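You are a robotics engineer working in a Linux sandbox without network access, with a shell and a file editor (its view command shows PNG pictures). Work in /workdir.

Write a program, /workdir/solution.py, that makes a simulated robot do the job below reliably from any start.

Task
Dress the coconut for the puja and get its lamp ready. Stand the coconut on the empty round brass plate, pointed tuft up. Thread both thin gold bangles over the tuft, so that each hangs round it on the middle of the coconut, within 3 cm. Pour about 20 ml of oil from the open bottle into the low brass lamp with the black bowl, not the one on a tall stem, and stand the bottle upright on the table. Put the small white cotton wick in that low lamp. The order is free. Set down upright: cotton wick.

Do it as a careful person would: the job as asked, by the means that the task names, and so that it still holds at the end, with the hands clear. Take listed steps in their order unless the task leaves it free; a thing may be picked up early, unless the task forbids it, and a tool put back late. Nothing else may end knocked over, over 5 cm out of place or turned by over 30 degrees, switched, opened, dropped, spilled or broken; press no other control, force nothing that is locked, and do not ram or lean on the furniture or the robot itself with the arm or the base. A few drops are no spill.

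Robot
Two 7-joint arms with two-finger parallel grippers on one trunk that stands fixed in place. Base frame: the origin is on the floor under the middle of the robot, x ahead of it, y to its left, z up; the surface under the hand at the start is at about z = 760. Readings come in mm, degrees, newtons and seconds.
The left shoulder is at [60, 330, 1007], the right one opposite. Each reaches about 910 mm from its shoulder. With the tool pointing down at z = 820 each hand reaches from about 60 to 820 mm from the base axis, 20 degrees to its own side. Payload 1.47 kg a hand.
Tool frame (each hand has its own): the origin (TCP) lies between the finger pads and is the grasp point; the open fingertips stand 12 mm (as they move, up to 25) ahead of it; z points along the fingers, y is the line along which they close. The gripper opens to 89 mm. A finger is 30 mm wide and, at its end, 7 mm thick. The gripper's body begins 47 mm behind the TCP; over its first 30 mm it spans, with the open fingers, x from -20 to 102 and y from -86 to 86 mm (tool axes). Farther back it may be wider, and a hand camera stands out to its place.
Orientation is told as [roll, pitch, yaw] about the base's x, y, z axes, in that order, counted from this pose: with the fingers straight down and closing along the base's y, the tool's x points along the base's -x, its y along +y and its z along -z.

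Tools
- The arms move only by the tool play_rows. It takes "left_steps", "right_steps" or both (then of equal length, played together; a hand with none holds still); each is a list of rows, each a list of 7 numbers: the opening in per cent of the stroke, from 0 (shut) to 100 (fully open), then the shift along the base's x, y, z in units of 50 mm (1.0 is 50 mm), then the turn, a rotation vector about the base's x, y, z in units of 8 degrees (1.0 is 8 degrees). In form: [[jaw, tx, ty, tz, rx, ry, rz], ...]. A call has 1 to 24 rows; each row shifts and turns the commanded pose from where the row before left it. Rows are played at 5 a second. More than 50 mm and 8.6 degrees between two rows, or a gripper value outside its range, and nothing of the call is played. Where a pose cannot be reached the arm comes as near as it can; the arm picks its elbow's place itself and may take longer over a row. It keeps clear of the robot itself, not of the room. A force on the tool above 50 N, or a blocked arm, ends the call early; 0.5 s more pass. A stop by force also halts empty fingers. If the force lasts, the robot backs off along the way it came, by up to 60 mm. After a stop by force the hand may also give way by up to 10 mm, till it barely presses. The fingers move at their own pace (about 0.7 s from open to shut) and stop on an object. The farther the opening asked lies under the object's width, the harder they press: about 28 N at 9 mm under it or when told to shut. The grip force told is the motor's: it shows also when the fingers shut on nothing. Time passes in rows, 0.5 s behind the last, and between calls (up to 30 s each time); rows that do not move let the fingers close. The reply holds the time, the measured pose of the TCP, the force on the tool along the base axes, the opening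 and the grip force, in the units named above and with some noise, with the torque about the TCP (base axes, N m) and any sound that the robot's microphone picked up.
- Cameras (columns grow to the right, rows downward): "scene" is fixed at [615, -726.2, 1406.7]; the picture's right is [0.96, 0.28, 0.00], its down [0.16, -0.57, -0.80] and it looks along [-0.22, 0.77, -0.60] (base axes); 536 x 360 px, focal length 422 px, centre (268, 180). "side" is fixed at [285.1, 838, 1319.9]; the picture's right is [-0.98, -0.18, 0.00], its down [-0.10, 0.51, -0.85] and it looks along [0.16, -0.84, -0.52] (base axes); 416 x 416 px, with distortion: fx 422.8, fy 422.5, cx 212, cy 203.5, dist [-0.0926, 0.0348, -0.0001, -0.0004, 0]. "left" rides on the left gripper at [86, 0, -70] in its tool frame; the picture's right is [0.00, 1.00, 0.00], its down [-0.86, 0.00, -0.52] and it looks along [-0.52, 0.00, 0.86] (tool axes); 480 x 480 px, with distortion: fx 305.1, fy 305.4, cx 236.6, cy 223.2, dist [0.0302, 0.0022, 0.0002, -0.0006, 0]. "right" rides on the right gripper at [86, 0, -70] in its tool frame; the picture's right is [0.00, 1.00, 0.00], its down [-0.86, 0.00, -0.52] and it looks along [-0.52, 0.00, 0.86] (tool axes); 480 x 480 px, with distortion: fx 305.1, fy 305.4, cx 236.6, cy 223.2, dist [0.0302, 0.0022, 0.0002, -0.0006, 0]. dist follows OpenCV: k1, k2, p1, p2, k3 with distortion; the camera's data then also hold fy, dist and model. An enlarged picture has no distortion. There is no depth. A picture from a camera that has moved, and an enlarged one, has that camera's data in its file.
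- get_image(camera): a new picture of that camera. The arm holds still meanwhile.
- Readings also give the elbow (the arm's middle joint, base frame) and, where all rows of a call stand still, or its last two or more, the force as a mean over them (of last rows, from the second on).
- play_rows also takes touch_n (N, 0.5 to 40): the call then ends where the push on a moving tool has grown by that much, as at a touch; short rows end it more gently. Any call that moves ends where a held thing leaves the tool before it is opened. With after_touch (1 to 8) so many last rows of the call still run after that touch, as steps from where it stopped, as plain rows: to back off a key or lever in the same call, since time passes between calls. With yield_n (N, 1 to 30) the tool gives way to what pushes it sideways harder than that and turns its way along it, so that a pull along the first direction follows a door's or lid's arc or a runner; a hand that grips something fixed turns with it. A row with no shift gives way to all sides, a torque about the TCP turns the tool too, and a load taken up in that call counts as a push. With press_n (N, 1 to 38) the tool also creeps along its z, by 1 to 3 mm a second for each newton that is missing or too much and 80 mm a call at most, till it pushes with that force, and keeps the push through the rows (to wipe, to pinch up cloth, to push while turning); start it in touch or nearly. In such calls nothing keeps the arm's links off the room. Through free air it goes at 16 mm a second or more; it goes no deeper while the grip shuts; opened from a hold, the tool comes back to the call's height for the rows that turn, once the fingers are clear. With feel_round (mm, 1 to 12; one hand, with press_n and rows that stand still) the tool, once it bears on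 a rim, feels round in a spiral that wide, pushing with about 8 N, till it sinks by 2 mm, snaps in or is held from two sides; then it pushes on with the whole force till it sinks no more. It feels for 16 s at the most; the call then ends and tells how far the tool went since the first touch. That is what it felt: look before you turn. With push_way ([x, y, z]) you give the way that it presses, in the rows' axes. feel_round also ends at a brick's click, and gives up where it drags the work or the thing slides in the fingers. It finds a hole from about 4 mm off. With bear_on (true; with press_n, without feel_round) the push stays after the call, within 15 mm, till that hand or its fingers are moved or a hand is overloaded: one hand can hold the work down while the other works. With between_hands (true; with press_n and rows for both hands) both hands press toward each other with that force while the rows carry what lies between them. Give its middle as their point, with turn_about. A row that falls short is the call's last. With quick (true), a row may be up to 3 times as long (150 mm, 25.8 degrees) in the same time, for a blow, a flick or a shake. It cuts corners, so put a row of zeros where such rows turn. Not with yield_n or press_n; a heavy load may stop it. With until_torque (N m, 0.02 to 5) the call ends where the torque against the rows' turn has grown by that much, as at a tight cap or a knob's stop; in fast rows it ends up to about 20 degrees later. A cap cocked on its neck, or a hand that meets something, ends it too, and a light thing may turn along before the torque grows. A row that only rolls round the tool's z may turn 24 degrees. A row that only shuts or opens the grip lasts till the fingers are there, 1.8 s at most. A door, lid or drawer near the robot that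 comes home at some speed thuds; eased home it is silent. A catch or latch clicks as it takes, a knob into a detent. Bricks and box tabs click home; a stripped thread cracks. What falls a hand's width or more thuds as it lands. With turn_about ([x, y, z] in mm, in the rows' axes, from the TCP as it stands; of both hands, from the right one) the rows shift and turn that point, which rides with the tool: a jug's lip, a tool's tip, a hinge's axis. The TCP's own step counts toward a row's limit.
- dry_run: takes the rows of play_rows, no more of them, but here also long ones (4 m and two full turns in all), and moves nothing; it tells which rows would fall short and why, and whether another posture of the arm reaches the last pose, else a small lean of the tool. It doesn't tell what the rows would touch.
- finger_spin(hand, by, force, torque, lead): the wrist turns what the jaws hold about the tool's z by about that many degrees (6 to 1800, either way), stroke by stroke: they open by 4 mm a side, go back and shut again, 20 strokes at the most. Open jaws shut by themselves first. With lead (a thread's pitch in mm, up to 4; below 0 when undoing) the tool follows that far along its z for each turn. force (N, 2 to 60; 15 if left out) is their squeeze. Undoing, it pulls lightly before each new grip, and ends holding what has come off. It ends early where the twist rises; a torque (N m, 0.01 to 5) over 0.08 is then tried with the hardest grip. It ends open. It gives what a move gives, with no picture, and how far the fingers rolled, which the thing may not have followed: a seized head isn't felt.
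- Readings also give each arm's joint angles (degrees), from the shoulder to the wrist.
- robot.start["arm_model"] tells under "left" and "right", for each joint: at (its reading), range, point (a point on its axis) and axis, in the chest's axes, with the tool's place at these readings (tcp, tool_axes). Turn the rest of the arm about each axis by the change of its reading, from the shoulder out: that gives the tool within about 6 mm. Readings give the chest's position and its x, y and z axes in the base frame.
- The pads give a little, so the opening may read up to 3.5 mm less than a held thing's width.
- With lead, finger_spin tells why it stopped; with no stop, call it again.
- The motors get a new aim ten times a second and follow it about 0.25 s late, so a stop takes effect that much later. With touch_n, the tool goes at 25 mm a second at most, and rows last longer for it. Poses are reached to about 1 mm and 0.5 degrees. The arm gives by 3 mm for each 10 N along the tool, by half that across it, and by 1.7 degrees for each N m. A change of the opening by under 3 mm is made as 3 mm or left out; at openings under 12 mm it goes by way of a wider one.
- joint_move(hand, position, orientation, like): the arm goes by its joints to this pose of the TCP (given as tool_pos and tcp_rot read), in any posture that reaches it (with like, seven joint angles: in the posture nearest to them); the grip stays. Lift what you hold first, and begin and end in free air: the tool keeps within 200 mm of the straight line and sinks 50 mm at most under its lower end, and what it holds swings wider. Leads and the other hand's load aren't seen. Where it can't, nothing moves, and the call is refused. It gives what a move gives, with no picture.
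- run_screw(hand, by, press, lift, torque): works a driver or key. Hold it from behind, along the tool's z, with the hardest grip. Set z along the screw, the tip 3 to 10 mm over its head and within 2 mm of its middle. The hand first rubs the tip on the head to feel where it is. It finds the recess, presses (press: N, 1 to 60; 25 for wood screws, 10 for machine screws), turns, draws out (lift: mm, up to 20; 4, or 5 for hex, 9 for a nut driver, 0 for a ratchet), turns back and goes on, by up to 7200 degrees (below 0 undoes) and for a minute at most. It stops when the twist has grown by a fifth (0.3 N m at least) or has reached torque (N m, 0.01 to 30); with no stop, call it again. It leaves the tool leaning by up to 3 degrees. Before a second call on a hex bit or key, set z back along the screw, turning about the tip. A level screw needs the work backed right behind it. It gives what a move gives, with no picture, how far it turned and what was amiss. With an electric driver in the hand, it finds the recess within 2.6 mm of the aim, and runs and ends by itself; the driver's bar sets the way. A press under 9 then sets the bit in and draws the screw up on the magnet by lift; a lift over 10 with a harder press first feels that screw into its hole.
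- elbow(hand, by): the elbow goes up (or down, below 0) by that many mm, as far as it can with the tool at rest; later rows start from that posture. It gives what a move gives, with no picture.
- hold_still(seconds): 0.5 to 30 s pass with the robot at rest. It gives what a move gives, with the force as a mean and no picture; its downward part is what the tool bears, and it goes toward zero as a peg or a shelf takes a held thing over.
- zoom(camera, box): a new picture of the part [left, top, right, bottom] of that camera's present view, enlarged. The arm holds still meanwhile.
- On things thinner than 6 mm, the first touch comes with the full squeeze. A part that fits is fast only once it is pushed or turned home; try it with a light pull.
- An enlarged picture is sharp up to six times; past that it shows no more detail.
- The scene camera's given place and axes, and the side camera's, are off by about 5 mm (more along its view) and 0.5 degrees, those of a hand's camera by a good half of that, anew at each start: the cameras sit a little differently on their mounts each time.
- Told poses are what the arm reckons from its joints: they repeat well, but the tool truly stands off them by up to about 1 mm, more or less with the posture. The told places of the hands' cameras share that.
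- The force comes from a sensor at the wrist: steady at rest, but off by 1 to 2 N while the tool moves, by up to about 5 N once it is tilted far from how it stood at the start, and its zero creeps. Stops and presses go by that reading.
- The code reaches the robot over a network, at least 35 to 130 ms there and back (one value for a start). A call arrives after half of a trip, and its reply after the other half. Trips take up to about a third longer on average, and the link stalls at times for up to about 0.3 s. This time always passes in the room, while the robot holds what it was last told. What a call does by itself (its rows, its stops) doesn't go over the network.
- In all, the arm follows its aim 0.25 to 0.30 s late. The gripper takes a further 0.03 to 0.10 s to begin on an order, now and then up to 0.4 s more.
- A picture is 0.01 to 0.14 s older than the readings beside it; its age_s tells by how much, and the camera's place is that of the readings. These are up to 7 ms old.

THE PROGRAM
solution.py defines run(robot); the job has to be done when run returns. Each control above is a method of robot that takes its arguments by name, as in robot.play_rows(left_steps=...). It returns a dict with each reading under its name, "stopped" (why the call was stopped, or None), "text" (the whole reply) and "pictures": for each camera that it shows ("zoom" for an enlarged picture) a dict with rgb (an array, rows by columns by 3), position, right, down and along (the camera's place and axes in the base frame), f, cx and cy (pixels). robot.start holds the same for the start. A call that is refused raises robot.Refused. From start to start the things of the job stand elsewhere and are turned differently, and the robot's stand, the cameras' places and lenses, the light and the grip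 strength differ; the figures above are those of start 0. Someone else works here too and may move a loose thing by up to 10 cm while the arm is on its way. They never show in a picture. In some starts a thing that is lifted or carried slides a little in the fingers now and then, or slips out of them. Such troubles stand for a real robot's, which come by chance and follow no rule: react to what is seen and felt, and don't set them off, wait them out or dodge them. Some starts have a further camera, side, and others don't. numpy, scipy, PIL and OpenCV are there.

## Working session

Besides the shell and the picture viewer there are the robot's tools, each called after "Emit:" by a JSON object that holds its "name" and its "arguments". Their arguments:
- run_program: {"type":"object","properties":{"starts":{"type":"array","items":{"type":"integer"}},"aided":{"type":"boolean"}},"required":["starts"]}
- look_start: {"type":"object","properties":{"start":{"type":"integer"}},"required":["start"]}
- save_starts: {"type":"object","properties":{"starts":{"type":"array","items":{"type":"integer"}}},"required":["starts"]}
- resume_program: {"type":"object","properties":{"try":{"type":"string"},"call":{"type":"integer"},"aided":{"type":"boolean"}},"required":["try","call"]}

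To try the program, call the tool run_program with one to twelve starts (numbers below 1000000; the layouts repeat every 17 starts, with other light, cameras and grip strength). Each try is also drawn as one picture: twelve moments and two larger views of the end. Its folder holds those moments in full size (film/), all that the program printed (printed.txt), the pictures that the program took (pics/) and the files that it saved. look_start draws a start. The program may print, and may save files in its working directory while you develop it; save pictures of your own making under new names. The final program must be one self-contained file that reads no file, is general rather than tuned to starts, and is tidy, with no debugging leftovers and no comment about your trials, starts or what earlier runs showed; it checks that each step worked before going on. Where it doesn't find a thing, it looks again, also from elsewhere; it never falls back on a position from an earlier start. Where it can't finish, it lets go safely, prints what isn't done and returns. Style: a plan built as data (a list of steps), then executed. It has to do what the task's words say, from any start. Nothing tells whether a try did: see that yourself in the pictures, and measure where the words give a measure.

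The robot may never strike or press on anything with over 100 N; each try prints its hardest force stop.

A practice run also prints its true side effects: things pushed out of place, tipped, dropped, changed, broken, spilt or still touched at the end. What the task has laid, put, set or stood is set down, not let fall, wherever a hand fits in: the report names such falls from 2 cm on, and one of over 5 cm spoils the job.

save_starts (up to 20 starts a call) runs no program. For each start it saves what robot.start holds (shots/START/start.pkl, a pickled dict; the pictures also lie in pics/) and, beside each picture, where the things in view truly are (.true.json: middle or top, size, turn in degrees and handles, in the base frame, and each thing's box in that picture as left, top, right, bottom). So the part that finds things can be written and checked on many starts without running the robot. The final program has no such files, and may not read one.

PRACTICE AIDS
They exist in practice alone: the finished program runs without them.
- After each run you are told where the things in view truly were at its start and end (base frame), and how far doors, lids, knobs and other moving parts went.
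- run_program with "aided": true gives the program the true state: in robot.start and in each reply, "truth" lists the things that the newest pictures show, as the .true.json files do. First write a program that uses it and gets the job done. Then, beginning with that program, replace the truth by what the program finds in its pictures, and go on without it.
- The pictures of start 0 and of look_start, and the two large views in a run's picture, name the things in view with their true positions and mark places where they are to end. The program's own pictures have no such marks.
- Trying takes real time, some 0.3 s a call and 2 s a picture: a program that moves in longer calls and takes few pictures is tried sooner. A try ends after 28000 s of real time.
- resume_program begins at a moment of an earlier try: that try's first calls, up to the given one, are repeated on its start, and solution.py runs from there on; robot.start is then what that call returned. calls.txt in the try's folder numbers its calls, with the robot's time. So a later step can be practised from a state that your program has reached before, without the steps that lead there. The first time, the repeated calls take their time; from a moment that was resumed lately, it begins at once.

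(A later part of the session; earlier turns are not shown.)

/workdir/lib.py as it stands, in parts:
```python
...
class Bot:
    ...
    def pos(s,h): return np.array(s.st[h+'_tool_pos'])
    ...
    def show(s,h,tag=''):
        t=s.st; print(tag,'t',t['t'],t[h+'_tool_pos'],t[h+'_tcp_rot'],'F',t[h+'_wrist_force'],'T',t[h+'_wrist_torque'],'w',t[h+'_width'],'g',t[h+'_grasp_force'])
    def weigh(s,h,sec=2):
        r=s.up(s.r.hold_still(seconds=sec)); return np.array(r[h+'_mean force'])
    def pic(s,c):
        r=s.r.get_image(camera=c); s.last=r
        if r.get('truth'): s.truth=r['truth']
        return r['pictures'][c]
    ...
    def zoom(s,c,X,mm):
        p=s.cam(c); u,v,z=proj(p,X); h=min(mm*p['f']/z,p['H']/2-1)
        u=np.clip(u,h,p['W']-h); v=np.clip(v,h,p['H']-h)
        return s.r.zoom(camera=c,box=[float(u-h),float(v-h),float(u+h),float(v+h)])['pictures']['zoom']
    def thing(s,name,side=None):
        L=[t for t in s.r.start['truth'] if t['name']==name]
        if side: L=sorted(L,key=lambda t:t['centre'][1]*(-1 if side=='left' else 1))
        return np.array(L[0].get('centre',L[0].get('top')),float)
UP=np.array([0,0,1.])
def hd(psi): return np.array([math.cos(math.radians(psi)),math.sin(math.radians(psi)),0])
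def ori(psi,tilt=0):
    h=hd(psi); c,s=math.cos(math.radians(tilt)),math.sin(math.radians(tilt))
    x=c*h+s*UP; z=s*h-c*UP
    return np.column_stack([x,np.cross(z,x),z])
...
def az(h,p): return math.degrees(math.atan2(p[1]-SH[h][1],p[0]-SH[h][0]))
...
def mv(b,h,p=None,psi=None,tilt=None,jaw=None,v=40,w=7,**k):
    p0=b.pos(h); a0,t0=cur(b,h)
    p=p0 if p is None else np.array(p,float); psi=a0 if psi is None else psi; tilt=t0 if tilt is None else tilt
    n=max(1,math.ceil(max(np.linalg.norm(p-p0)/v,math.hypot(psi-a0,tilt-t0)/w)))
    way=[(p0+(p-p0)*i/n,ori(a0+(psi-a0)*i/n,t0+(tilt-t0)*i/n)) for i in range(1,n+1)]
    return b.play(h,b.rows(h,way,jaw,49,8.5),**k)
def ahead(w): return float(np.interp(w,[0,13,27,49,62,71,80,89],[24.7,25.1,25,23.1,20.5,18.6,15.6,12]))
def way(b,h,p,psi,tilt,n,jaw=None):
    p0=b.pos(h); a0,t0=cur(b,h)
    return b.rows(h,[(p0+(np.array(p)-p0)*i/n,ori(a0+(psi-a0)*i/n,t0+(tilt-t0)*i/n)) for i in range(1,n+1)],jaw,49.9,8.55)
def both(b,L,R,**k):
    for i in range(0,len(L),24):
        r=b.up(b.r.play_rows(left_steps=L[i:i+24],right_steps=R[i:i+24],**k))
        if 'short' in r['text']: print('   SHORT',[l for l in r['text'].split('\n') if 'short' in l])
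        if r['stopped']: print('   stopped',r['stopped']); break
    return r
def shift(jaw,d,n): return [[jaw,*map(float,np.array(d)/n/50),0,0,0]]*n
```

View /workdir/v/a.png

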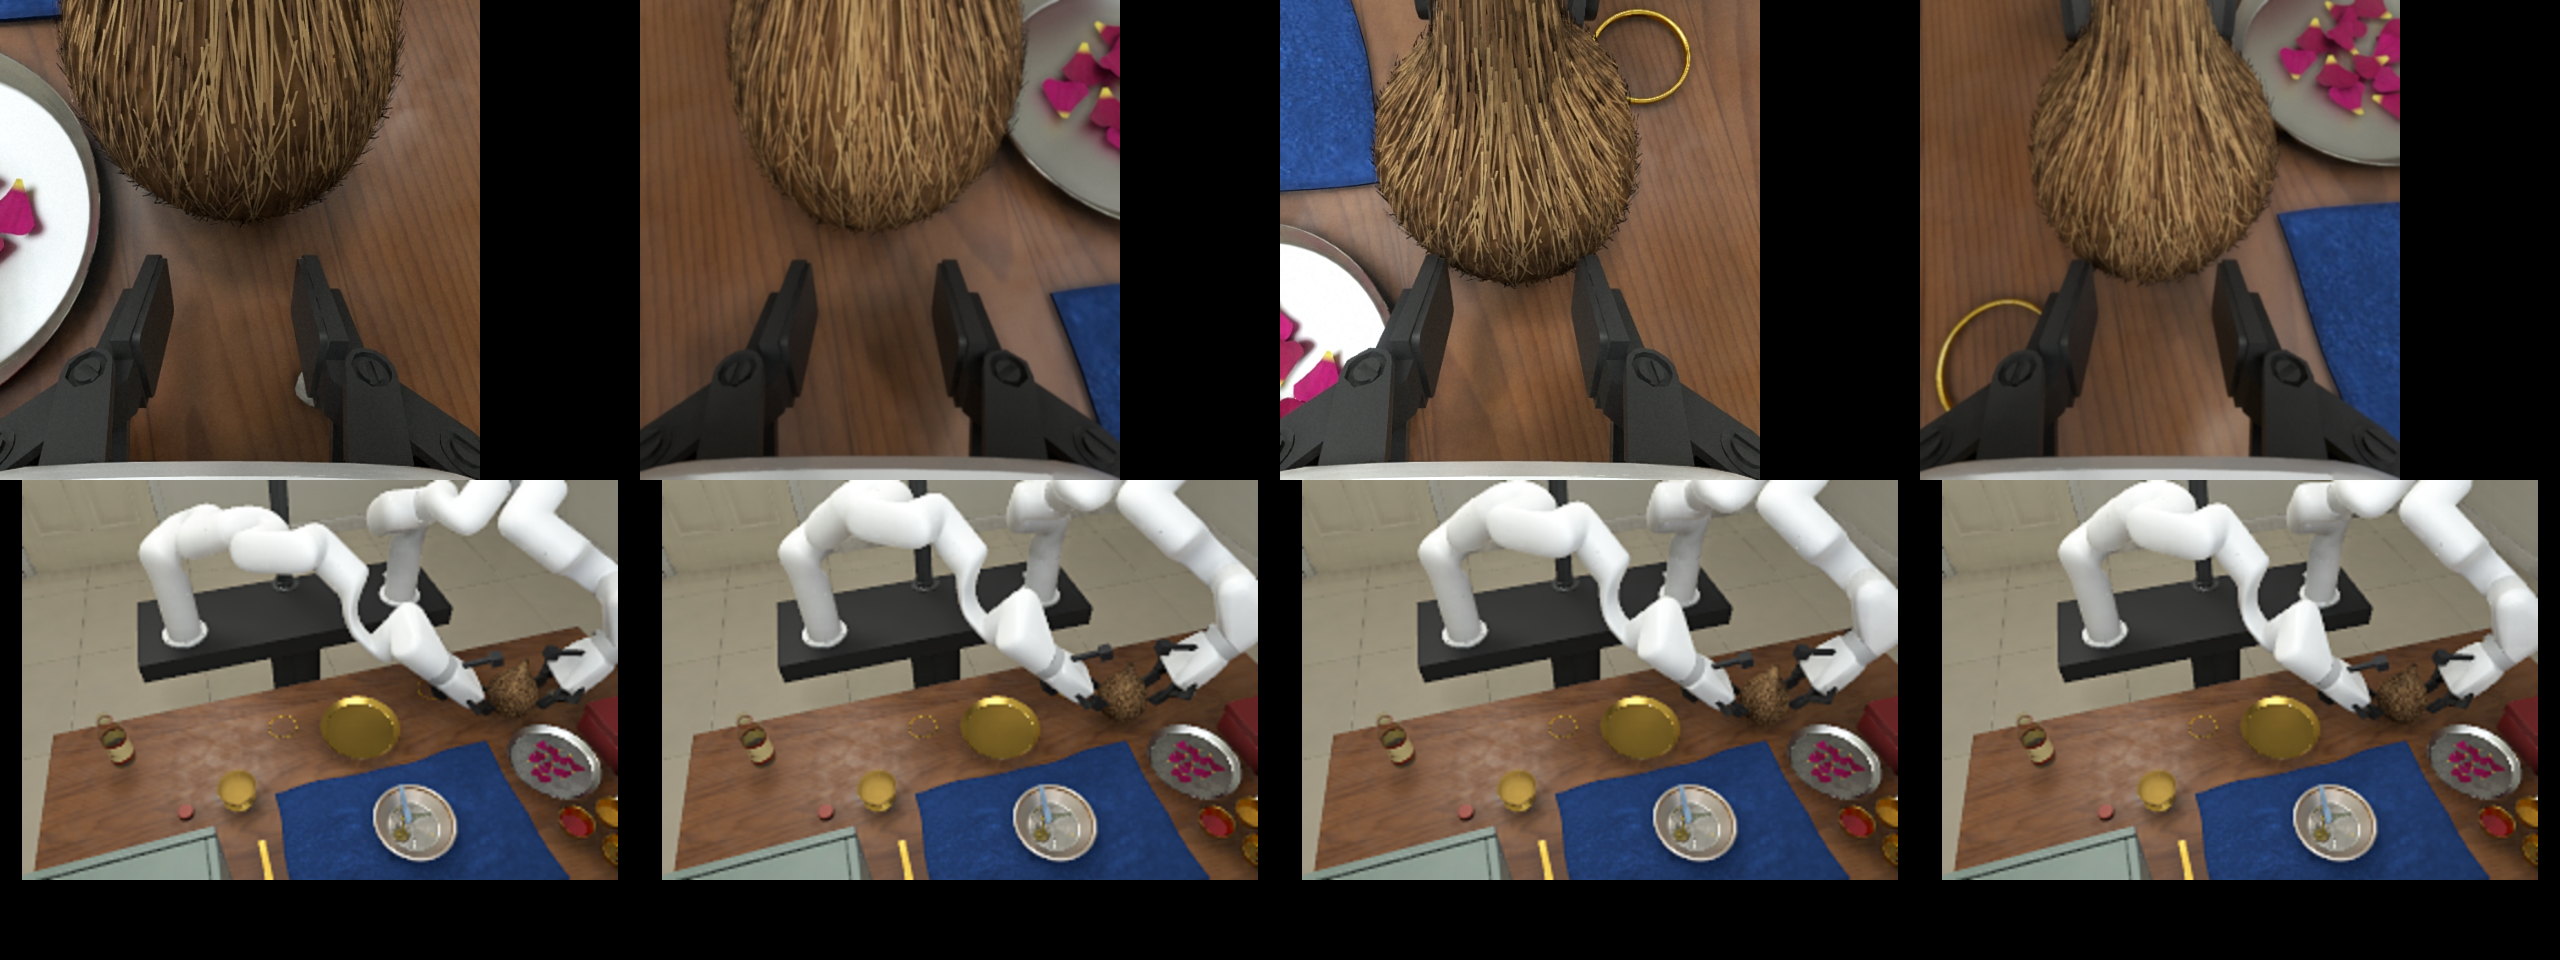

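```bash
cd /workdir; python3 - <<'E'
s=open('solution.py').read()
a=s.index("    a=78")
s=s[:a]+'''    a=78 if C[1]>300 else 88; u=hd(a); J=100
    psi={'right':a,'left':a-180}; tilt={'right':48,'left':48}
    def tcp(h,r,z):
        R=ori(psi[h],tilt[h]); return np.array([C[0],C[1],z])-hd(psi[h])*r-R@[15,0,17.7]
    def sh(tag):
        t=b.st; print(tag,t['t'],*[(t[h+'_tool_pos'],t[h+'_wrist_force'],t[h+'_wrist_torque'][2],t[h+'_width'],t[h+'_grasp_force']) for h in('left','right')],'gap %.1f'%((b.pos('left')-b.pos('right'))@u))
    mv(b,'left',tcp('left',80,1000),psi['left'],tilt['left'],jaw=J)
    mv(b,'right',tcp('right',80,1000),psi['right'],tilt['right'],jaw=J)
    both(b,*[way(b,h,tcp(h,56,808),psi[h],tilt[h],10)+shift(J,[0,0,0],2) for h in('left','right')]); sh('down')
    both(b,*[way(b,h,tcp(h,34,806),psi[h],tilt[h],5) for h in('left','right')]); sh('near')
    print(b.st['left_joint angles'],b.st['right_joint angles'])
    b.pic('left'); b.pic('right')
    for J in(88,80,0):
        r=both(b,shift(J,[0,0,0],3),shift(J,[0,0,0],3)); sh('shut')
    r=both(b,shift(J,[0,0,28],6),shift(J,[0,0,28],6)); sh('lift')
    b.weigh('left',2); sh('hold'); b.pic('left'); b.pic('right')
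    d=P-C; d[2]=0
    r=both(b,shift(J,d,20),shift(J,d,20)); sh('carry')
    b.weigh('left',2); sh('hold'); b.pic('left'); b.pic('right')
    r=both(b,shift(J,[0,0,-18],6),shift(J,[0,0,-18],6)); sh('lower')
    r=both(b,shift(J,[0,0,-12],8),shift(J,[0,0,-12],8),touch_n=3); sh('lower')
    J=100
    both(b,shift(J,[0,0,0],4),shift(J,[0,0,0],4)); sh('open')
    both(b,shift(J,u*25+UP*5,4),shift(J,-u*25+UP*5,4)); sh('out'); b.pic('left')
    both(b,shift(J,u*30+UP*150,8),shift(J,-u*30+UP*150,8)); b.pic('left'); b.pic('right')
'''
open('solution.py','w').write(s)
E
```

```text
(no output)
```

Emit:
{"name": "run_program", "arguments": {"starts": [1,3], "aided": true}}

```text
start 1: the program ran to its end; ended at 37 s after 25 calls; force stops 0; side effects: coconut tipped; picture: runs/009_start1/film.png
truly, at the start (base frame, mm): coconut middle [580.0, 383.0, 838.0], turned 89.0 degrees; brass flower plate middle [545.0, 30.0, 769.0], turned -90.0 degrees; gold bangle middle [473.0, 240.0, 762.0], turned -89.0 degrees; gold bangle middle [487.0, -137.0, 762.0], turned 12.0 degrees; lamp oil bottle middle [481.0, -489.0, 834.0], turned 22.0 degrees; low brass lamp middle [647.0, -263.0, 781.0], turned 90.0 degrees; puja table top [770.0, 50.0, 760.0], turned -90.0 degrees; cotton wick middle [569.0, 515.0, 774.0], turned -169.0 degrees; kubera lamp top [641.0, -263.0, 782.0], turned 90.0 degrees
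truly, at the end (base frame, mm): coconut middle [674.0, 275.0, 804.0], turned -16.0 degrees; brass flower plate middle [545.0, 30.0, 769.0], turned -90.0 degrees; gold bangle middle [473.0, 240.0, 762.0], turned -89.0 degrees; gold bangle middle [487.0, -137.0, 762.0], turned 12.0 degrees; lamp oil bottle middle [481.0, -489.0, 834.0], turned 22.0 degrees; low brass lamp middle [647.0, -263.0, 781.0], turned 90.0 degrees; puja table top [770.0, 50.0, 760.0], turned -90.0 degrees; cotton wick middle [569.0, 515.0, 774.0], turned -169.0 degrees; kubera lamp top [641.0, -263.0, 782.0], turned 90.0 degrees; cash box lock middle [702.0, 605.0, 826.0], turned to 0.0 degrees (shut 0.0, open 90.0); cash box lid middle [746.0, 605.0, 840.0], turned to -0.0 degrees (shut 0.0, open 105.0); rose petal middle [702.0, 400.0, 766.0], turned 67.0 degrees; rose petal middle [723.0, 422.0, 766.0], turned -106.0 degrees; rose petal middle [744.0, 412.0, 769.0], turned 119.0 degrees; rose petal middle [749.0, 441.0, 765.0], turned -48.0 degrees; rose petal middle [749.0, 425.0, 767.0], turned 16.0 degrees
truly, parts that move: cash box lock turns from 0 (shut) to 90 (open) degrees: 0 at the start, 0 to 0 on the way, 0 at the end; cash box lid turns from 0 (shut) to 105 (open) degrees: -0 at the start, -0 to -0 on the way, -0 at the end

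start 3: the program ran to its end; ended at 38 s after 25 calls; force stops 1, the hardest at 50 N; side effects: coconut tipped; picture: runs/009_start3/film.png
truly, at the start (base frame, mm): coconut middle [560.0, 274.0, 838.0], turned -3.0 degrees; brass flower plate middle [485.0, 7.0, 769.0], turned 33.0 degrees; gold bangle middle [433.0, 361.0, 762.0], turned 129.0 degrees; gold bangle middle [408.0, -211.0, 762.0], turned 148.0 degrees; lamp oil bottle middle [470.0, -475.0, 834.0], turned 141.0 degrees; low brass lamp middle [445.0, -353.0, 781.0], turned -7.0 degrees; puja table top [770.0, 50.0, 760.0], turned -90.0 degrees; cotton wick middle [545.0, 381.0, 774.0], turned 141.0 degrees; kubera lamp top [446.0, -347.0, 782.0], turned -7.0 degrees; oil bottle cap middle [650.0, -370.0, 767.0], turned -90.0 degrees
truly, at the end (base frame, mm): coconut middle [691.0, 202.0, 807.0], turned 108.0 degrees; brass flower plate middle [485.0, 7.0, 769.0], turned 33.0 degrees; gold bangle middle [433.0, 361.0, 762.0], turned 129.0 degrees; gold bangle middle [408.0, -211.0, 762.0], turned 148.0 degrees; lamp oil bottle middle [470.0, -475.0, 834.0], turned 141.0 degrees; low brass lamp middle [445.0, -353.0, 781.0], turned -7.0 degrees; puja table top [770.0, 50.0, 760.0], turned -90.0 degrees; cotton wick middle [545.0, 381.0, 774.0], turned 141.0 degrees; kubera lamp top [446.0, -347.0, 782.0], turned -7.0 degrees; rubber key tag middle [761.0, 47.0, 783.0], turned to -0.0 degrees (shut 0.0, open 100.0); oil bottle cap middle [650.0, -370.0, 767.0], turned -90.0 degrees; dimple key middle [783.0, 68.0, 768.0], turned -5.0 degrees; large split ring middle [776.0, 32.0, 769.0], turned to -0.0 degrees (shut 0.0, open 110.0); copper puja dish middle [800.0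, 50.0, 778.0], turned -90.0 degrees; rose petal middle [727.0, 360.0, 766.0], turned 96.0 degrees; brass lever key middle [800.0, 29.0, 773.0], turned 72.0 degrees
truly, parts that move: rubber key tag turns from 0 (shut) to 100 (open) degrees: -0 at the start, -0 to -0 on the way, -0 at the end; medallion turns from 0 (shut) to 100 (open) degrees: 0 at the start, 0 to 0 on the way, 0 at the end; large split ring turns from 0 (shut) to 110 (open) degrees: -0 at the start, -0 to -0 on the way, -0 at the end
```

```bash
cd /workdir/runs; for d in 009*; do echo $d; cat $d/log.txt | cut -c1-190; done
```

```text
009_start1
down 10.8 ([597.0, 459.4, 807.9], [0.5, -0.1, 1.0], -0.06, 88.8, 0.0) ([563.0, 305.9, 807.6], [-0.1, -0.2, -1.0], 0.0, 88.8, 0.1) gap 157.2
near 12.4 ([591.0, 439.1, 807.2], [0.6, -0.1, 0.9], -0.07, 88.8, 0.0) ([568.4, 326.0, 806.0], [-0.1, -0.3, -0.9], -0.01, 88.8, 0.0) gap 115.3
[-0.3, 58.0, -43.1, 75.2, 63.2, 105.2, -153.3] [58.6, 68.6, -17.8, 53.7, 76.3, 31.4, -78.6]
shut 14.1 ([591.2, 439.2, 807.5], [0.5, -0.1, 1.1], -0.06, 78.1, 0.1) ([568.3, 326.1, 806.2], [-0.3, -0.2, -0.9], -0.01, 78.1, 0.0) gap 115.4
shut 15.5 ([592.4, 442.3, 808.2], [3.2, 3.0, 1.4], 0.02, 73.1, 6.6) ([567.8, 325.7, 806.9], [-2.8, -3.7, -0.1], 0.12, 72.8, 4.0) gap 119.2
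shut 17.0 ([592.6, 447.1, 809.5], [5.5, 10.6, 1.4], 0.07, 68.9, 20.6) ([568.0, 323.6, 807.8], [-7.6, -11.1, 2.2], 0.28, 67.5, 20.0) gap 125.9
   stopped stopped in row 6 (right hand): the held thing left the tool; the commanded pose is now the measured one
lift 20.9 ([593.2, 453.5, 844.6], [1.1, 1.3, 2.6], -0.05, 0.0, 17.2) ([568.6, 307.7, 792.2], [-0.5, -0.7, 0.2], -0.01, 0.0, 16.8) gap 147.7
hold 23.5 ([592.6, 453.8, 843.7], [0.7, 0.7, 1.8], -0.05, 0.0, 16.0) ([569.1, 307.7, 792.9], [0.1, 0.0, -1.1], 0.02, 0.0, 16.7) gap 147.8
   stopped stopped in row 1 (left hand): the held thing left the tool; the commanded pose is now the measured one
carry 24.8 ([591.0, 439.5, 844.0], [0.6, -0.1, 1.1], -0.07, 0.0, 17.7) ([568.0, 294.1, 793.9], [-0.5, -0.7, -1.4], 0.01, 0.0, 17.0) gap 147.0
hold 27.4 ([591.0, 439.5, 844.0], [0.5, 0.0, 1.0], -0.06, 0.0, 16.8) ([568.0, 294.1, 793.7], [-0.2, 0.2, -1.2], 0.0, 0.0, 16.8) gap 147.0
lower 29.5 ([591.0, 439.4, 826.1], [0.6, 0.0, 1.1], -0.07, 0.0, 17.4) ([569.0, 295.3, 787.1], [-4.5, -3.6, 10.4], 0.0, 0.0, 17.7) gap 145.5
   stopped stopped in row 3 (right hand): the force on the tool changed by as much as was asked; the commanded pose now lies on the row's line, as far along as the tool got
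lower 30.8 ([591.3, 438.9, 823.9], [0.5, -0.1, 1.1], -0.06, 0.0, 17.3) ([569.0, 294.3, 787.7], [-0.1, 0.4, -0.3], -0.01, 0.0, 17.1) gap 146.1
open 32.8 ([591.3, 439.1, 824.1], [0.5, -0.1, 1.1], -0.06, 88.8, 0.2) ([567.7, 294.1, 786.3], [-1.3, -0.6, -2.4], -0.04, 88.5, 0.0) gap 146.7
out 34.3 ([596.8, 464.1, 828.7], [0.6, -0.2, 0.9], -0.07, 88.8, 0.0) ([562.8, 270.2, 791.4], [-0.2, 0.2, -1.2], 0.0, 88.8, 0.1) gap 196.7
009_start3
down 10.4 ([563.0, 352.9, 808.6], [-0.8, -0.7, 0.2], 0.09, 88.8, 0.0) ([556.6, 195.4, 809.3], [-0.1, -0.1, 0.2], -0.01, 88.8, 0.0) gap 157.6
near 12.0 ([561.9, 330.8, 806.4], [-0.9, -0.4, 0.0], 0.1, 88.8, 0.1) ([558.2, 217.4, 806.9], [0.2, -0.7, -0.3], 0.01, 88.8, 0.1) gap 113.5
[24.9, 47.4, -54.0, 105.1, 74.6, 94.7, -151.2] [67.0, 56.8, -38.4, 81.5, 99.2, 53.2, -106.2]
shut 13.7 ([562.1, 331.0, 806.6], [-1.0, -0.3, -0.1], 0.11, 78.0, 0.1) ([558.3, 217.1, 806.7], [-0.3, -0.6, -0.1], 0.03, 78.0, 0.1) gap 114.0
shut 15.1 ([562.9, 335.1, 807.9], [1.8, 3.3, 0.9], 0.25, 72.4, 7.4) ([558.0, 215.7, 806.5], [-2.4, -3.2, 0.5], 0.18, 71.6, 1.6) gap 119.5
   stopped stopped in row 1 (left hand): the held thing left the tool; the commanded pose is now the measured one
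shut 17.0 ([561.6, 350.4, 810.9], [-1.1, -0.3, 0.2], 0.11, 0.0, 21.1) ([570.6, 195.4, 803.1], [-0.1, -1.4, -0.2], 0.06, 0.0, 20.2) gap 154.6
lift 18.9 ([562.2, 349.7, 839.5], [-0.9, -0.7, 0.1], 0.1, 0.0, 21.6) ([570.4, 196.1, 831.6], [-0.2, -0.9, -0.4], -0.03, 0.0, 20.1) gap 153.2
hold 21.5 ([562.2, 349.9, 839.3], [-0.9, -0.8, 0.1], 0.09, 0.0, 21.4) ([570.6, 195.8, 831.1], [0.1, -1.1, -0.3], -0.02, 0.0, 20.0) gap 153.7
carry 26.3 ([485.8, 81.9, 839.1], [-1.8, 0.0, 0.6], 0.14, 0.0, 21.2) ([494.3, -72.3, 831.5], [0.2, 0.2, -0.2], 0.01, 0.0, 20.0) gap 153.8
hold 28.9 ([486.0, 82.1, 839.4], [-1.6, -1.0, 0.7], 0.09, 0.0, 21.7) ([494.3, -71.9, 831.0], [0.3, 0.0, 0.0], 0.02, 0.0, 19.9) gap 153.6
   stopped stopped in row 6 (left hand): the force on the tool passed its limit at 50 N (the readings are from after the stop); the commanded pose is now the measured one
lower 30.9 ([486.7, 83.2, 829.2], [-0.8, -0.7, 0.0], 0.09, 0.0, 21.3) ([494.9, -72.0, 818.5], [-0.2, -0.4, -0.2], -0.02, 0.0, 19.5) gap 154.8
   stopped stopped in row 3 (left hand): the force on the tool changed by as much as was asked; the commanded pose now lies on the row's line, as far along as the tool got
lower 32.1 ([486.5, 83.0, 827.7], [-0.9, -0.7, 0.3], 0.09, 0.0, 21.3) ([494.1, -72.1, 816.4], [0.1, 0.2, -0.4], 0.01, 0.0, 20.2) gap 154.7
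open 34.1 ([486.5, 83.1, 827.4], [-1.2, -0.9, 0.2], 0.12, 88.8, 0.1) ([494.0, -72.1, 816.5], [0.0, 0.0, -0.6], 0.0, 88.8, 0.0) gap 154.8
out 35.6 ([487.1, 107.8, 832.2], [-1.0, -0.7, 0.2], 0.1, 88.8, 0.0) ([493.0, -96.4, 821.2], [-0.3, 0.0, -0.1], -0.03, 88.8, 0.0) gap 203.9
```

```bash
cd /workdir; python3 - <<'E'
s=open('solution.py').read()
a=s.index("    a=78")
s=s[:a]+'''    a=78 if C[1]>300 else 88; u=hd(a); J=100
    psi={'right':a,'left':a-180}; tilt={'right':52,'left':52}
    def tcp(h,r,z,C):
        R=ori(psi[h],tilt[h]); return np.array([C[0],C[1],z])-hd(psi[h])*r-R@[15,0,12]
    def sh(tag):
        t=b.st; print(tag,*[(t[h+'_tool_pos'],t[h+'_wrist_force'],t[h+'_width'],t[h+'_grasp_force']) for h in('left','right')],'gap %.1f'%((b.pos('left')-b.pos('right'))@u))
    mv(b,'left',tcp('left',80,1000,C),psi['left'],tilt['left'],jaw=J)
    mv(b,'right',tcp('right',80,1000,C),psi['right'],tilt['right'],jaw=J)
    for A,B,z,kw in((C,P,805,dict(press_n=11,between_hands=True)),(P,C,809,{})):
        both(b,*[way(b,h,tcp(h,56,z+2,A),psi[h],tilt[h],10)+shift(J,[0,0,0],2) for h in('left','right')])
        both(b,*[way(b,h,tcp(h,33,z,A),psi[h],tilt[h],5) for h in('left','right')]); sh('near')
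        if kw: both(b,shift(J,[0,0,0],10),shift(J,[0,0,0],10),**kw); sh('press')
        else:
            for i in range(8):
                both(b,shift(J,-u*2,2),shift(J,u*2,2)); sh('in')
                if (np.array(b.st['left_wrist_force'])-b.st['right_wrist_force'])@u>20: break
        r=both(b,shift(J,[0,0,28],6),shift(J,[0,0,28],6),**kw); sh('lift')
        if r['stopped']: return
        b.weigh('left',2); sh('hold'); b.pic('left'); b.pic('right')
        d=B-A; d[2]=0
        r=both(b,shift(J,d,20),shift(J,d,20),**kw); sh('carry')
        if r['stopped']: return
        b.weigh('left',2); sh('hold'); b.pic('left'); b.pic('right')
        r=both(b,shift(J,[0,0,-16],4),shift(J,[0,0,-16],4),**kw); sh('lower')
        for i in range(7):
            r=both(b,shift(J,[0,0,-3],2),shift(J,[0,0,-3],2),**kw); sh('lower')
            if b.st['left_wrist_force'][2]+b.st['right_wrist_force'][2]>-1: break
        both(b,shift(J,u*8,4)+shift(J,u*20,4),shift(J,-u*8,4)+shift(J,-u*20,4)); sh('out'); b.pic('left')
'''
open('solution.py','w').write(s)
E
```

```text
(no output)
```

Emit:
{"name": "run_program", "arguments": {"starts": [1,3], "aided": true}}

```text
start 1: the program ran to its end; ended at 67 s after 42 calls; force stops 0; side effects: none; picture: runs/010_start1/film.png
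truly, at the start (base frame, mm): coconut middle [580.0, 383.0, 838.0], turned 89.0 degrees; brass flower plate middle [545.0, 30.0, 769.0], turned -90.0 degrees; gold bangle middle [473.0, 240.0, 762.0], turned -89.0 degrees; gold bangle middle [487.0, -137.0, 762.0], turned 12.0 degrees; lamp oil bottle middle [481.0, -489.0, 834.0], turned 22.0 degrees; low brass lamp middle [647.0, -263.0, 781.0], turned 90.0 degrees; puja table top [770.0, 50.0, 760.0], turned -90.0 degrees; cotton wick middle [569.0, 515.0, 774.0], turned -169.0 degrees; kubera lamp top [641.0, -263.0, 782.0], turned 90.0 degrees
truly, at the end (base frame, mm): coconut middle [581.0, 379.0, 838.0], turned 88.0 degrees; brass flower plate middle [545.0, 30.0, 769.0], turned -90.0 degrees; gold bangle middle [473.0, 240.0, 762.0], turned -89.0 degrees; gold bangle middle [487.0, -137.0, 762.0], turned 12.0 degrees; lamp oil bottle middle [481.0, -489.0, 834.0], turned 22.0 degrees; low brass lamp middle [647.0, -263.0, 781.0], turned 90.0 degrees; puja table top [770.0, 50.0, 760.0], turned -90.0 degrees; cotton wick middle [569.0, 515.0, 774.0], turned -169.0 degrees; kubera lamp top [641.0, -263.0, 782.0], turned 90.0 degrees; rose petal middle [699.0, 397.0, 766.0], turned 66.0 degrees; rose petal middle [721.0, 419.0, 766.0], turned -108.0 degrees; rose petal middle [723.0, 385.0, 766.0], turned -100.0 degrees; rose petal middle [741.0, 409.0, 769.0], turned 118.0 degrees; rose petal middle [727.0, 360.0, 766.0], turned 96.0 degrees; rose petal middle [746.0, 437.0, 765.0], turned -50.0 degrees; rose petal middle [746.0, 421.0, 767.0], turned 14.0 degrees
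truly, parts that move: cash box lock turns from 0 (shut) to 90 (open) degrees: 0 at the start, 0 to 0 on the way, 0 at the end; cash box lid turns from 0 (shut) to 105 (open) degrees: -0 at the start, -0 to -0 on the way, -0 at the end; rubber key tag turns from 0 (shut) to 100 (open) degrees: -0 at the start, -0 to -0 on the way, -0 at the end; medallion turns from 0 (shut) to 100 (open) degrees: 0 at the start, 0 to 0 on the way, 0 at the end

start 3: the program ran to its end; ended at 67 s after 44 calls; force stops 0; side effects: none; picture: runs/010_start3/film.png
truly, at the start (base frame, mm): coconut middle [560.0, 274.0, 838.0], turned -3.0 degrees; brass flower plate middle [485.0, 7.0, 769.0], turned 33.0 degrees; gold bangle middle [433.0, 361.0, 762.0], turned 129.0 degrees; gold bangle middle [408.0, -211.0, 762.0], turned 148.0 degrees; lamp oil bottle middle [470.0, -475.0, 834.0], turned 141.0 degrees; low brass lamp middle [445.0, -353.0, 781.0], turned -7.0 degrees; puja table top [770.0, 50.0, 760.0], turned -90.0 degrees; cotton wick middle [545.0, 381.0, 774.0], turned 141.0 degrees; kubera lamp top [446.0, -347.0, 782.0], turned -7.0 degrees; oil bottle cap middle [650.0, -370.0, 767.0], turned -90.0 degrees
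truly, at the end (base frame, mm): coconut middle [561.0, 274.0, 838.0], turned -7.0 degrees; brass flower plate middle [485.0, 7.0, 769.0], turned 33.0 degrees; gold bangle middle [433.0, 361.0, 762.0], turned 129.0 degrees; gold bangle middle [408.0, -211.0, 762.0], turned 148.0 degrees; lamp oil bottle middle [470.0, -475.0, 834.0], turned 141.0 degrees; low brass lamp middle [445.0, -353.0, 781.0], turned -7.0 degrees; puja table top [770.0, 50.0, 760.0], turned -90.0 degrees; cotton wick middle [545.0, 381.0, 774.0], turned 141.0 degrees; kubera lamp top [446.0, -347.0, 782.0], turned -7.0 degrees; rose petal middle [699.0, 397.0, 766.0], turned 66.0 degrees; rose petal middle [727.0, 360.0, 766.0], turned 96.0 degrees; rose petal middle [723.0, 385.0, 766.0], turned -100.0 degrees; rose petal middle [721.0, 419.0, 766.0], turned -108.0 degrees; rose petal middle [741.0, 409.0, 769.0], turned 118.0 degrees; steel petal plate middle [745.0, 395.0, 769.0], turned -90.0 degrees; rose petal middle [752.0, 386.0, 766.0], turned -172.0 degrees
truly, parts that move: rubber key tag turns from 0 (shut) to 100 (open) degrees: -0 at the start, -0 to -0 on the way, -0 at the end; large split ring turns from 0 (shut) to 110 (open) degrees: -0 at the start, -0 to -0 on the way, -0 at the end; medallion turns from 0 (shut) to 100 (open) degrees: 0 at the start, 0 to 0 on the way, 0 at the end; small split ring turns from 0 (shut) to 80 (open) degrees: -0 at the start, -0 to -0 on the way, -0 at the end
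```

```bash
cd /workdir/runs; for d in 010*; do echo $d; cat $d/log.txt | tr -d '[](),' | cut -c1-150; done
```

```text
010_start1
near 590.7 433.7 799.8 0.5 0.0 1.1 88.8 0.0 569.6 332.3 800.7 -0.3 -0.2 -1.0 88.8 0.1 gap 103.6
press 588.2 427.4 801.1 5.2 9.6 0.1 89.3 0.2 572.0 343.0 799.4 -4.9 -9.3 -0.2 89.3 0.5 gap 85.9
lift 588.6 426.0 829.3 5.4 9.2 0.4 89.3 0.0 572.5 342.3 821.3 -5.2 -9.6 -5.8 89.3 0.0 gap 85.2
hold 588.7 425.9 829.3 5.6 9.4 0.4 89.3 0.4 572.6 342.2 821.4 -5.2 -9.7 -5.8 89.3 0.6 gap 85.2
carry 553.4 74.4 828.3 1.7 2.1 -1.2 89.3 0.0 534.5 -13.5 827.9 -1.4 -2.3 -3.9 89.3 0.2 gap 89.9
hold 553.5 74.6 828.3 1.8 2.2 -1.3 89.3 0.2 534.6 -13.3 828.1 -1.5 -2.5 -3.9 89.3 0.3 gap 89.9
lower 555.0 75.2 812.4 3.7 9.6 -1.1 89.3 0.3 536.4 -12.5 811.2 -3.6 -9.7 -3.9 89.3 0.3 gap 89.7
lower 555.7 75.2 811.6 4.4 9.7 2.3 89.3 0.5 537.0 -12.6 809.6 -4.5 -11.2 -1.5 89.3 0.4 gap 89.8
out 557.6 95.0 808.9 0.5 -0.3 1.2 88.8 0.0 531.2 -32.5 810.0 -0.2 0.2 -1.0 88.8 0.0 gap 130.2
near 556.0 81.1 804.4 0.5 -0.1 1.1 88.8 0.0 534.4 -20.4 804.0 -0.1 -0.2 -1.3 88.8 0.0 gap 103.8
in 555.3 78.7 804.9 0.5 -0.1 1.2 88.8 0.0 535.0 -18.2 804.3 -0.2 -0.1 -1.2 88.8 0.0 gap 99.0
in 554.7 76.7 804.8 0.7 0.0 1.0 88.8 0.1 535.8 -16.1 804.2 0.1 -0.4 -1.4 88.8 0.0 gap 94.7
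in 554.3 74.8 804.6 0.5 0.0 1.1 88.8 0.1 535.6 -14.8 804.8 -1.3 -1.2 -1.5 88.8 0.3 gap 91.5
in 553.9 72.7 804.9 0.6 -0.1 0.9 88.8 0.0 536.1 -12.8 804.5 -1.2 -1.3 -1.6 88.8 0.0 gap 87.3
in 554.2 72.9 804.9 1.1 2.6 0.8 89.3 0.1 536.5 -12.5 804.4 -2.2 -3.4 -1.1 89.3 0.0 gap 87.2
in 554.4 73.0 804.9 1.4 5.0 1.2 89.3 0.6 536.9 -12.1 804.6 -2.9 -6.3 -0.3 89.3 0.1 gap 86.9
in 555.2 73.4 804.7 2.5 7.2 0.9 89.3 0.4 537.7 -11.9 804.3 -4.0 -8.7 0.7 89.3 0.3 gap 87.1
in 555.8 73.4 804.8 3.4 9.1 0.5 89.3 0.2 538.3 -11.7 804.3 -4.4 -10.8 1.4 89.3 0.2 gap 86.9
lift 555.1 72.8 832.1 3.2 9.0 -0.9 89.3 0.3 538.0 -11.9 829.0 -3.1 -9.4 -4.4 89.3 0.8 gap 86.4
hold 555.2 72.8 832.2 3.0 9.2 -0.4 89.3 0.1 538.1 -11.9 829.2 -2.8 -9.4 -5.1 89.3 0.3 gap 86.4
carry 590.0 425.2 835.0 4.7 10.9 1.8 89.3 0.8 573.7 341.6 823.5 -4.4 -11.4 -7.2 89.3 0.2 gap 85.2
hold 590.2 425.5 835.2 5.3 11.4 1.7 89.3 0.1 573.9 342.0 823.6 -5.0 -12.0 -6.8 89.3 0.4 gap 85.1
lower 590.0 425.3 820.1 4.7 11.2 1.9 89.3 0.3 573.8 341.7 807.7 -4.1 -11.5 -6.9 89.3 0.3 gap 85.1
lower 590.0 425.2 816.8 4.8 11.5 2.6 89.3 0.7 573.6 341.8 804.6 -4.5 -11.5 -7.3 89.3 0.2 gap 85.0
lower 589.6 425.6 813.9 5.8 11.9 1.9 89.3 0.0 573.6 342.1 801.8 -5.3 -12.2 -6.5 89.3 0.6 gap 85.0
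lower 590.2 425.0 810.1 5.0 11.6 1.8 89.3 0.1 574.0 341.4 797.8 -4.8 -12.2 -6.6 89.3 0.2 gap 85.1
lower 590.1 426.0 809.4 4.3 12.3 5.0 89.3 0.7 573.9 341.9 797.5 -4.6 -11.1 -5.5 89.3 0.3 gap 85.6
out 593.6 444.2 805.3 0.5 -0.4 1.1 88.8 0.0 568.1 320.2 805.5 -0.3 -0.2 -1.0 88.8 0.0 gap 126.6
010_start3
near 561.6 325.6 800.7 -1.1 -0.8 -0.1 88.8 0.1 558.7 222.3 800.2 0.0 -0.4 -0.1 88.8 0.1 gap 103.3
press 564.1 317.7 802.1 5.7 10.2 -1.6 89.1 0.1 557.9 233.0 798.0 -7.1 -11.7 1.7 89.1 0.1 gap 84.9
lift 563.9 317.1 830.5 5.9 9.9 -0.8 89.1 0.2 557.3 234.1 821.5 -6.8 -11.1 -4.6 89.1 0.1 gap 83.2
hold 564.0 317.0 830.5 5.9 9.9 -0.9 89.1 0.9 557.4 234.0 821.6 -6.8 -11.0 -4.7 89.1 0.0 gap 83.2
carry 487.7 48.5 827.8 2.7 5.2 -2.0 89.1 0.3 481.3 -34.1 825.5 -3.8 -6.2 -2.9 88.8 0.2 gap 82.8
hold 487.7 48.3 827.9 2.6 5.1 -1.9 89.1 0.2 481.3 -34.3 825.5 -3.6 -5.9 -3.1 89.1 0.3 gap 82.8
lower 489.0 47.9 812.5 2.2 10.7 -0.7 89.1 0.2 482.1 -34.6 808.9 -3.4 -11.3 -3.9 89.1 0.3 gap 82.7
lower 488.7 47.5 809.3 2.6 10.6 -1.7 89.1 0.1 482.0 -35.1 805.8 -3.4 -11.6 -3.3 89.1 0.3 gap 82.8
lower 489.2 48.1 807.4 2.1 10.7 0.9 89.1 0.3 482.6 -34.1 803.8 -3.1 -10.4 -0.9 89.1 0.1 gap 82.4
out 486.0 66.5 807.2 -1.0 -0.8 0.2 88.8 0.0 481.9 -54.4 806.6 0.1 0.2 -0.2 88.8 0.1 gap 121.0
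near 486.6 58.7 804.4 -1.0 -0.7 0.0 88.8 0.0 483.1 -45.0 804.7 0.0 -0.2 0.2 88.8 0.2 gap 103.8
in 486.0 56.4 804.1 -0.9 -0.7 0.1 88.8 0.0 483.5 -42.9 804.3 -0.1 0.1 0.0 88.8 0.1 gap 99.3
in 486.7 54.6 804.3 -0.9 -0.5 0.0 88.8 0.1 482.8 -40.5 804.3 0.1 -0.1 -0.1 88.8 0.1 gap 95.2
in 486.1 52.3 804.1 -1.0 -0.7 0.1 88.8 0.1 483.0 -39.3 804.2 -1.0 -1.2 0.0 88.8 0.1 gap 91.7
in 486.5 51.3 804.1 0.4 0.4 -0.4 88.8 0.3 482.7 -37.2 804.0 -1.9 -1.8 0.0 88.8 0.3 gap 88.6
in 487.4 49.8 804.3 1.6 1.3 -0.4 88.8 0.1 482.1 -35.5 804.1 -2.1 -1.3 -0.6 88.8 0.0 gap 85.4
in 488.2 48.7 804.1 2.9 1.9 -0.9 88.8 0.3 482.1 -34.5 804.2 -4.1 -3.0 -1.1 89.1 0.3 gap 83.4
in 488.7 48.7 804.2 2.0 4.6 -0.4 89.1 0.5 482.4 -34.4 804.2 -3.2 -5.2 -1.1 89.1 0.2 gap 83.3
in 489.1 48.7 804.2 1.8 7.2 0.0 89.1 0.3 482.8 -34.0 804.2 -5.2 -8.4 1.4 89.1 0.5 gap 82.9
lift 489.0 48.6 830.6 2.1 6.7 -2.4 89.1 0.2 482.4 -33.9 830.7 -2.9 -7.7 -2.9 89.1 0.2 gap 82.7
hold 489.3 48.6 830.6 2.5 6.5 -2.6 89.1 0.5 482.8 -33.8 830.5 -3.7 -7.5 -2.8 89.1 0.3 gap 82.6
carry 564.9 316.8 833.5 5.8 8.0 -1.3 89.1 0.4 557.4 235.0 828.3 -6.6 -8.8 -3.8 89.1 0.5 gap 82.0
hold 564.8 317.0 833.1 5.4 8.1 -1.3 89.1 0.4 557.4 235.2 827.9 -6.6 -8.7 -3.7 89.1 0.1 gap 82.0
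lower 565.2 316.7 817.3 4.8 6.5 -0.8 89.1 0.4 557.8 234.6 812.4 -5.9 -7.1 -4.0 89.1 0.1 gap 82.3
lower 565.0 317.0 814.0 5.0 7.1 -1.5 89.1 0.3 557.6 234.7 809.1 -6.0 -8.4 -3.6 89.1 0.3 gap 82.5
lower 564.8 317.0 810.8 5.1 7.2 -2.0 89.1 0.7 557.4 235.0 806.0 -6.1 -8.7 -2.8 89.1 0.6 gap 82.2
lower 565.3 316.7 808.2 4.6 7.0 -1.5 89.1 0.5 557.8 234.7 802.9 -5.2 -7.5 -3.3 89.1 0.0 gap 82.2
lower 564.6 316.1 804.7 5.0 7.4 -1.0 89.1 0.9 557.0 234.1 799.5 -6.1 -8.6 -3.6 89.1 0.1 gap 82.2
lower 565.0 317.9 803.5 3.8 9.1 1.1 89.1 0.7 557.7 235.8 799.5 -6.6 -8.4 -0.8 89.1 0.2 gap 82.3
out 563.7 339.2 801.1 -1.0 -0.9 0.2 88.8 0.0 557.6 210.8 801.9 0.0 0.1 0.1 88.8 0.0 gap 128.5
```

```bash
cd /workdir
cat > solution.py <<'E'
import sys; sys.path.insert(0,'/workdir')
from lib import *
import json
def run(robot):
    import contextlib
    with open('log.txt','w') as f, contextlib.redirect_stdout(f): go(robot)
def go(robot):
    b=Bot(robot)
    def at(h,cam,psi,tilt): return np.array(cam)-ori(psi,tilt)@[86,0,-70]
    for h,sg in(('left',1),('right',-1)):
        mv(b,h,at(h,[400,sg*280,1220],0,28),0,28,v=45,w=8); b.show(h); print(b.st[h+'_joint angles'])
    for h in('left','right'):
        b.pic(h); robot.zoom(camera=h,box=[40,220,160,340]);robot.zoom(camera=h,box=[315,220,435,340])
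    def over(h,name,side,z,tilt,mm,zc):
        X=b.thing(name,side); X[2]=zc; psi=az(h,X)
        mv(b,h,[*b.pos(h)[:2],max(1000,b.pos(h)[2])]); p=np.array([X[0],X[1],z])-hd(psi)*(60 if tilt else 0)
        mv(b,h,[p[0],p[1],max(z,1000)],psi,tilt); 
        if z<1000: mv(b,h,p)
        print(name,b.st[h+'_joint angles']); b.pic(h); b.zoom(h,X,mm)
    over('right','lamp oil bottle',None,1030,25,60,870)
    over('right','kubera lamp',None,990,25,60,800)
    over('right','gold bangle','right',960,0,55,762)
    mv(b,'right',[400,-330,1050])
    over('left','coconut',None,1030,25,90,830)
    over('left','brass flower plate',None,1000,25,110,778)
    over('left','cotton wick',None,960,0,30,772)
    if abs(b.thing('coconut')[1]-178)<1:
        mv(b,'left',[450,260,1000],-90,105); mv(b,'right',[450,-130,960],0,0)
        b.pic('left'); b.zoom('left',b.pos('right')+UP*90,140)
        mv(b,'right',None,-90,0,jaw=35); b.zoom('left',b.pos('right')+UP*90,140)
        mv(b,'right',None,90,0,jaw=100); b.zoom('left',b.pos('right')+UP*90,140); b.show('right')
E
```

```text
(no output)
```

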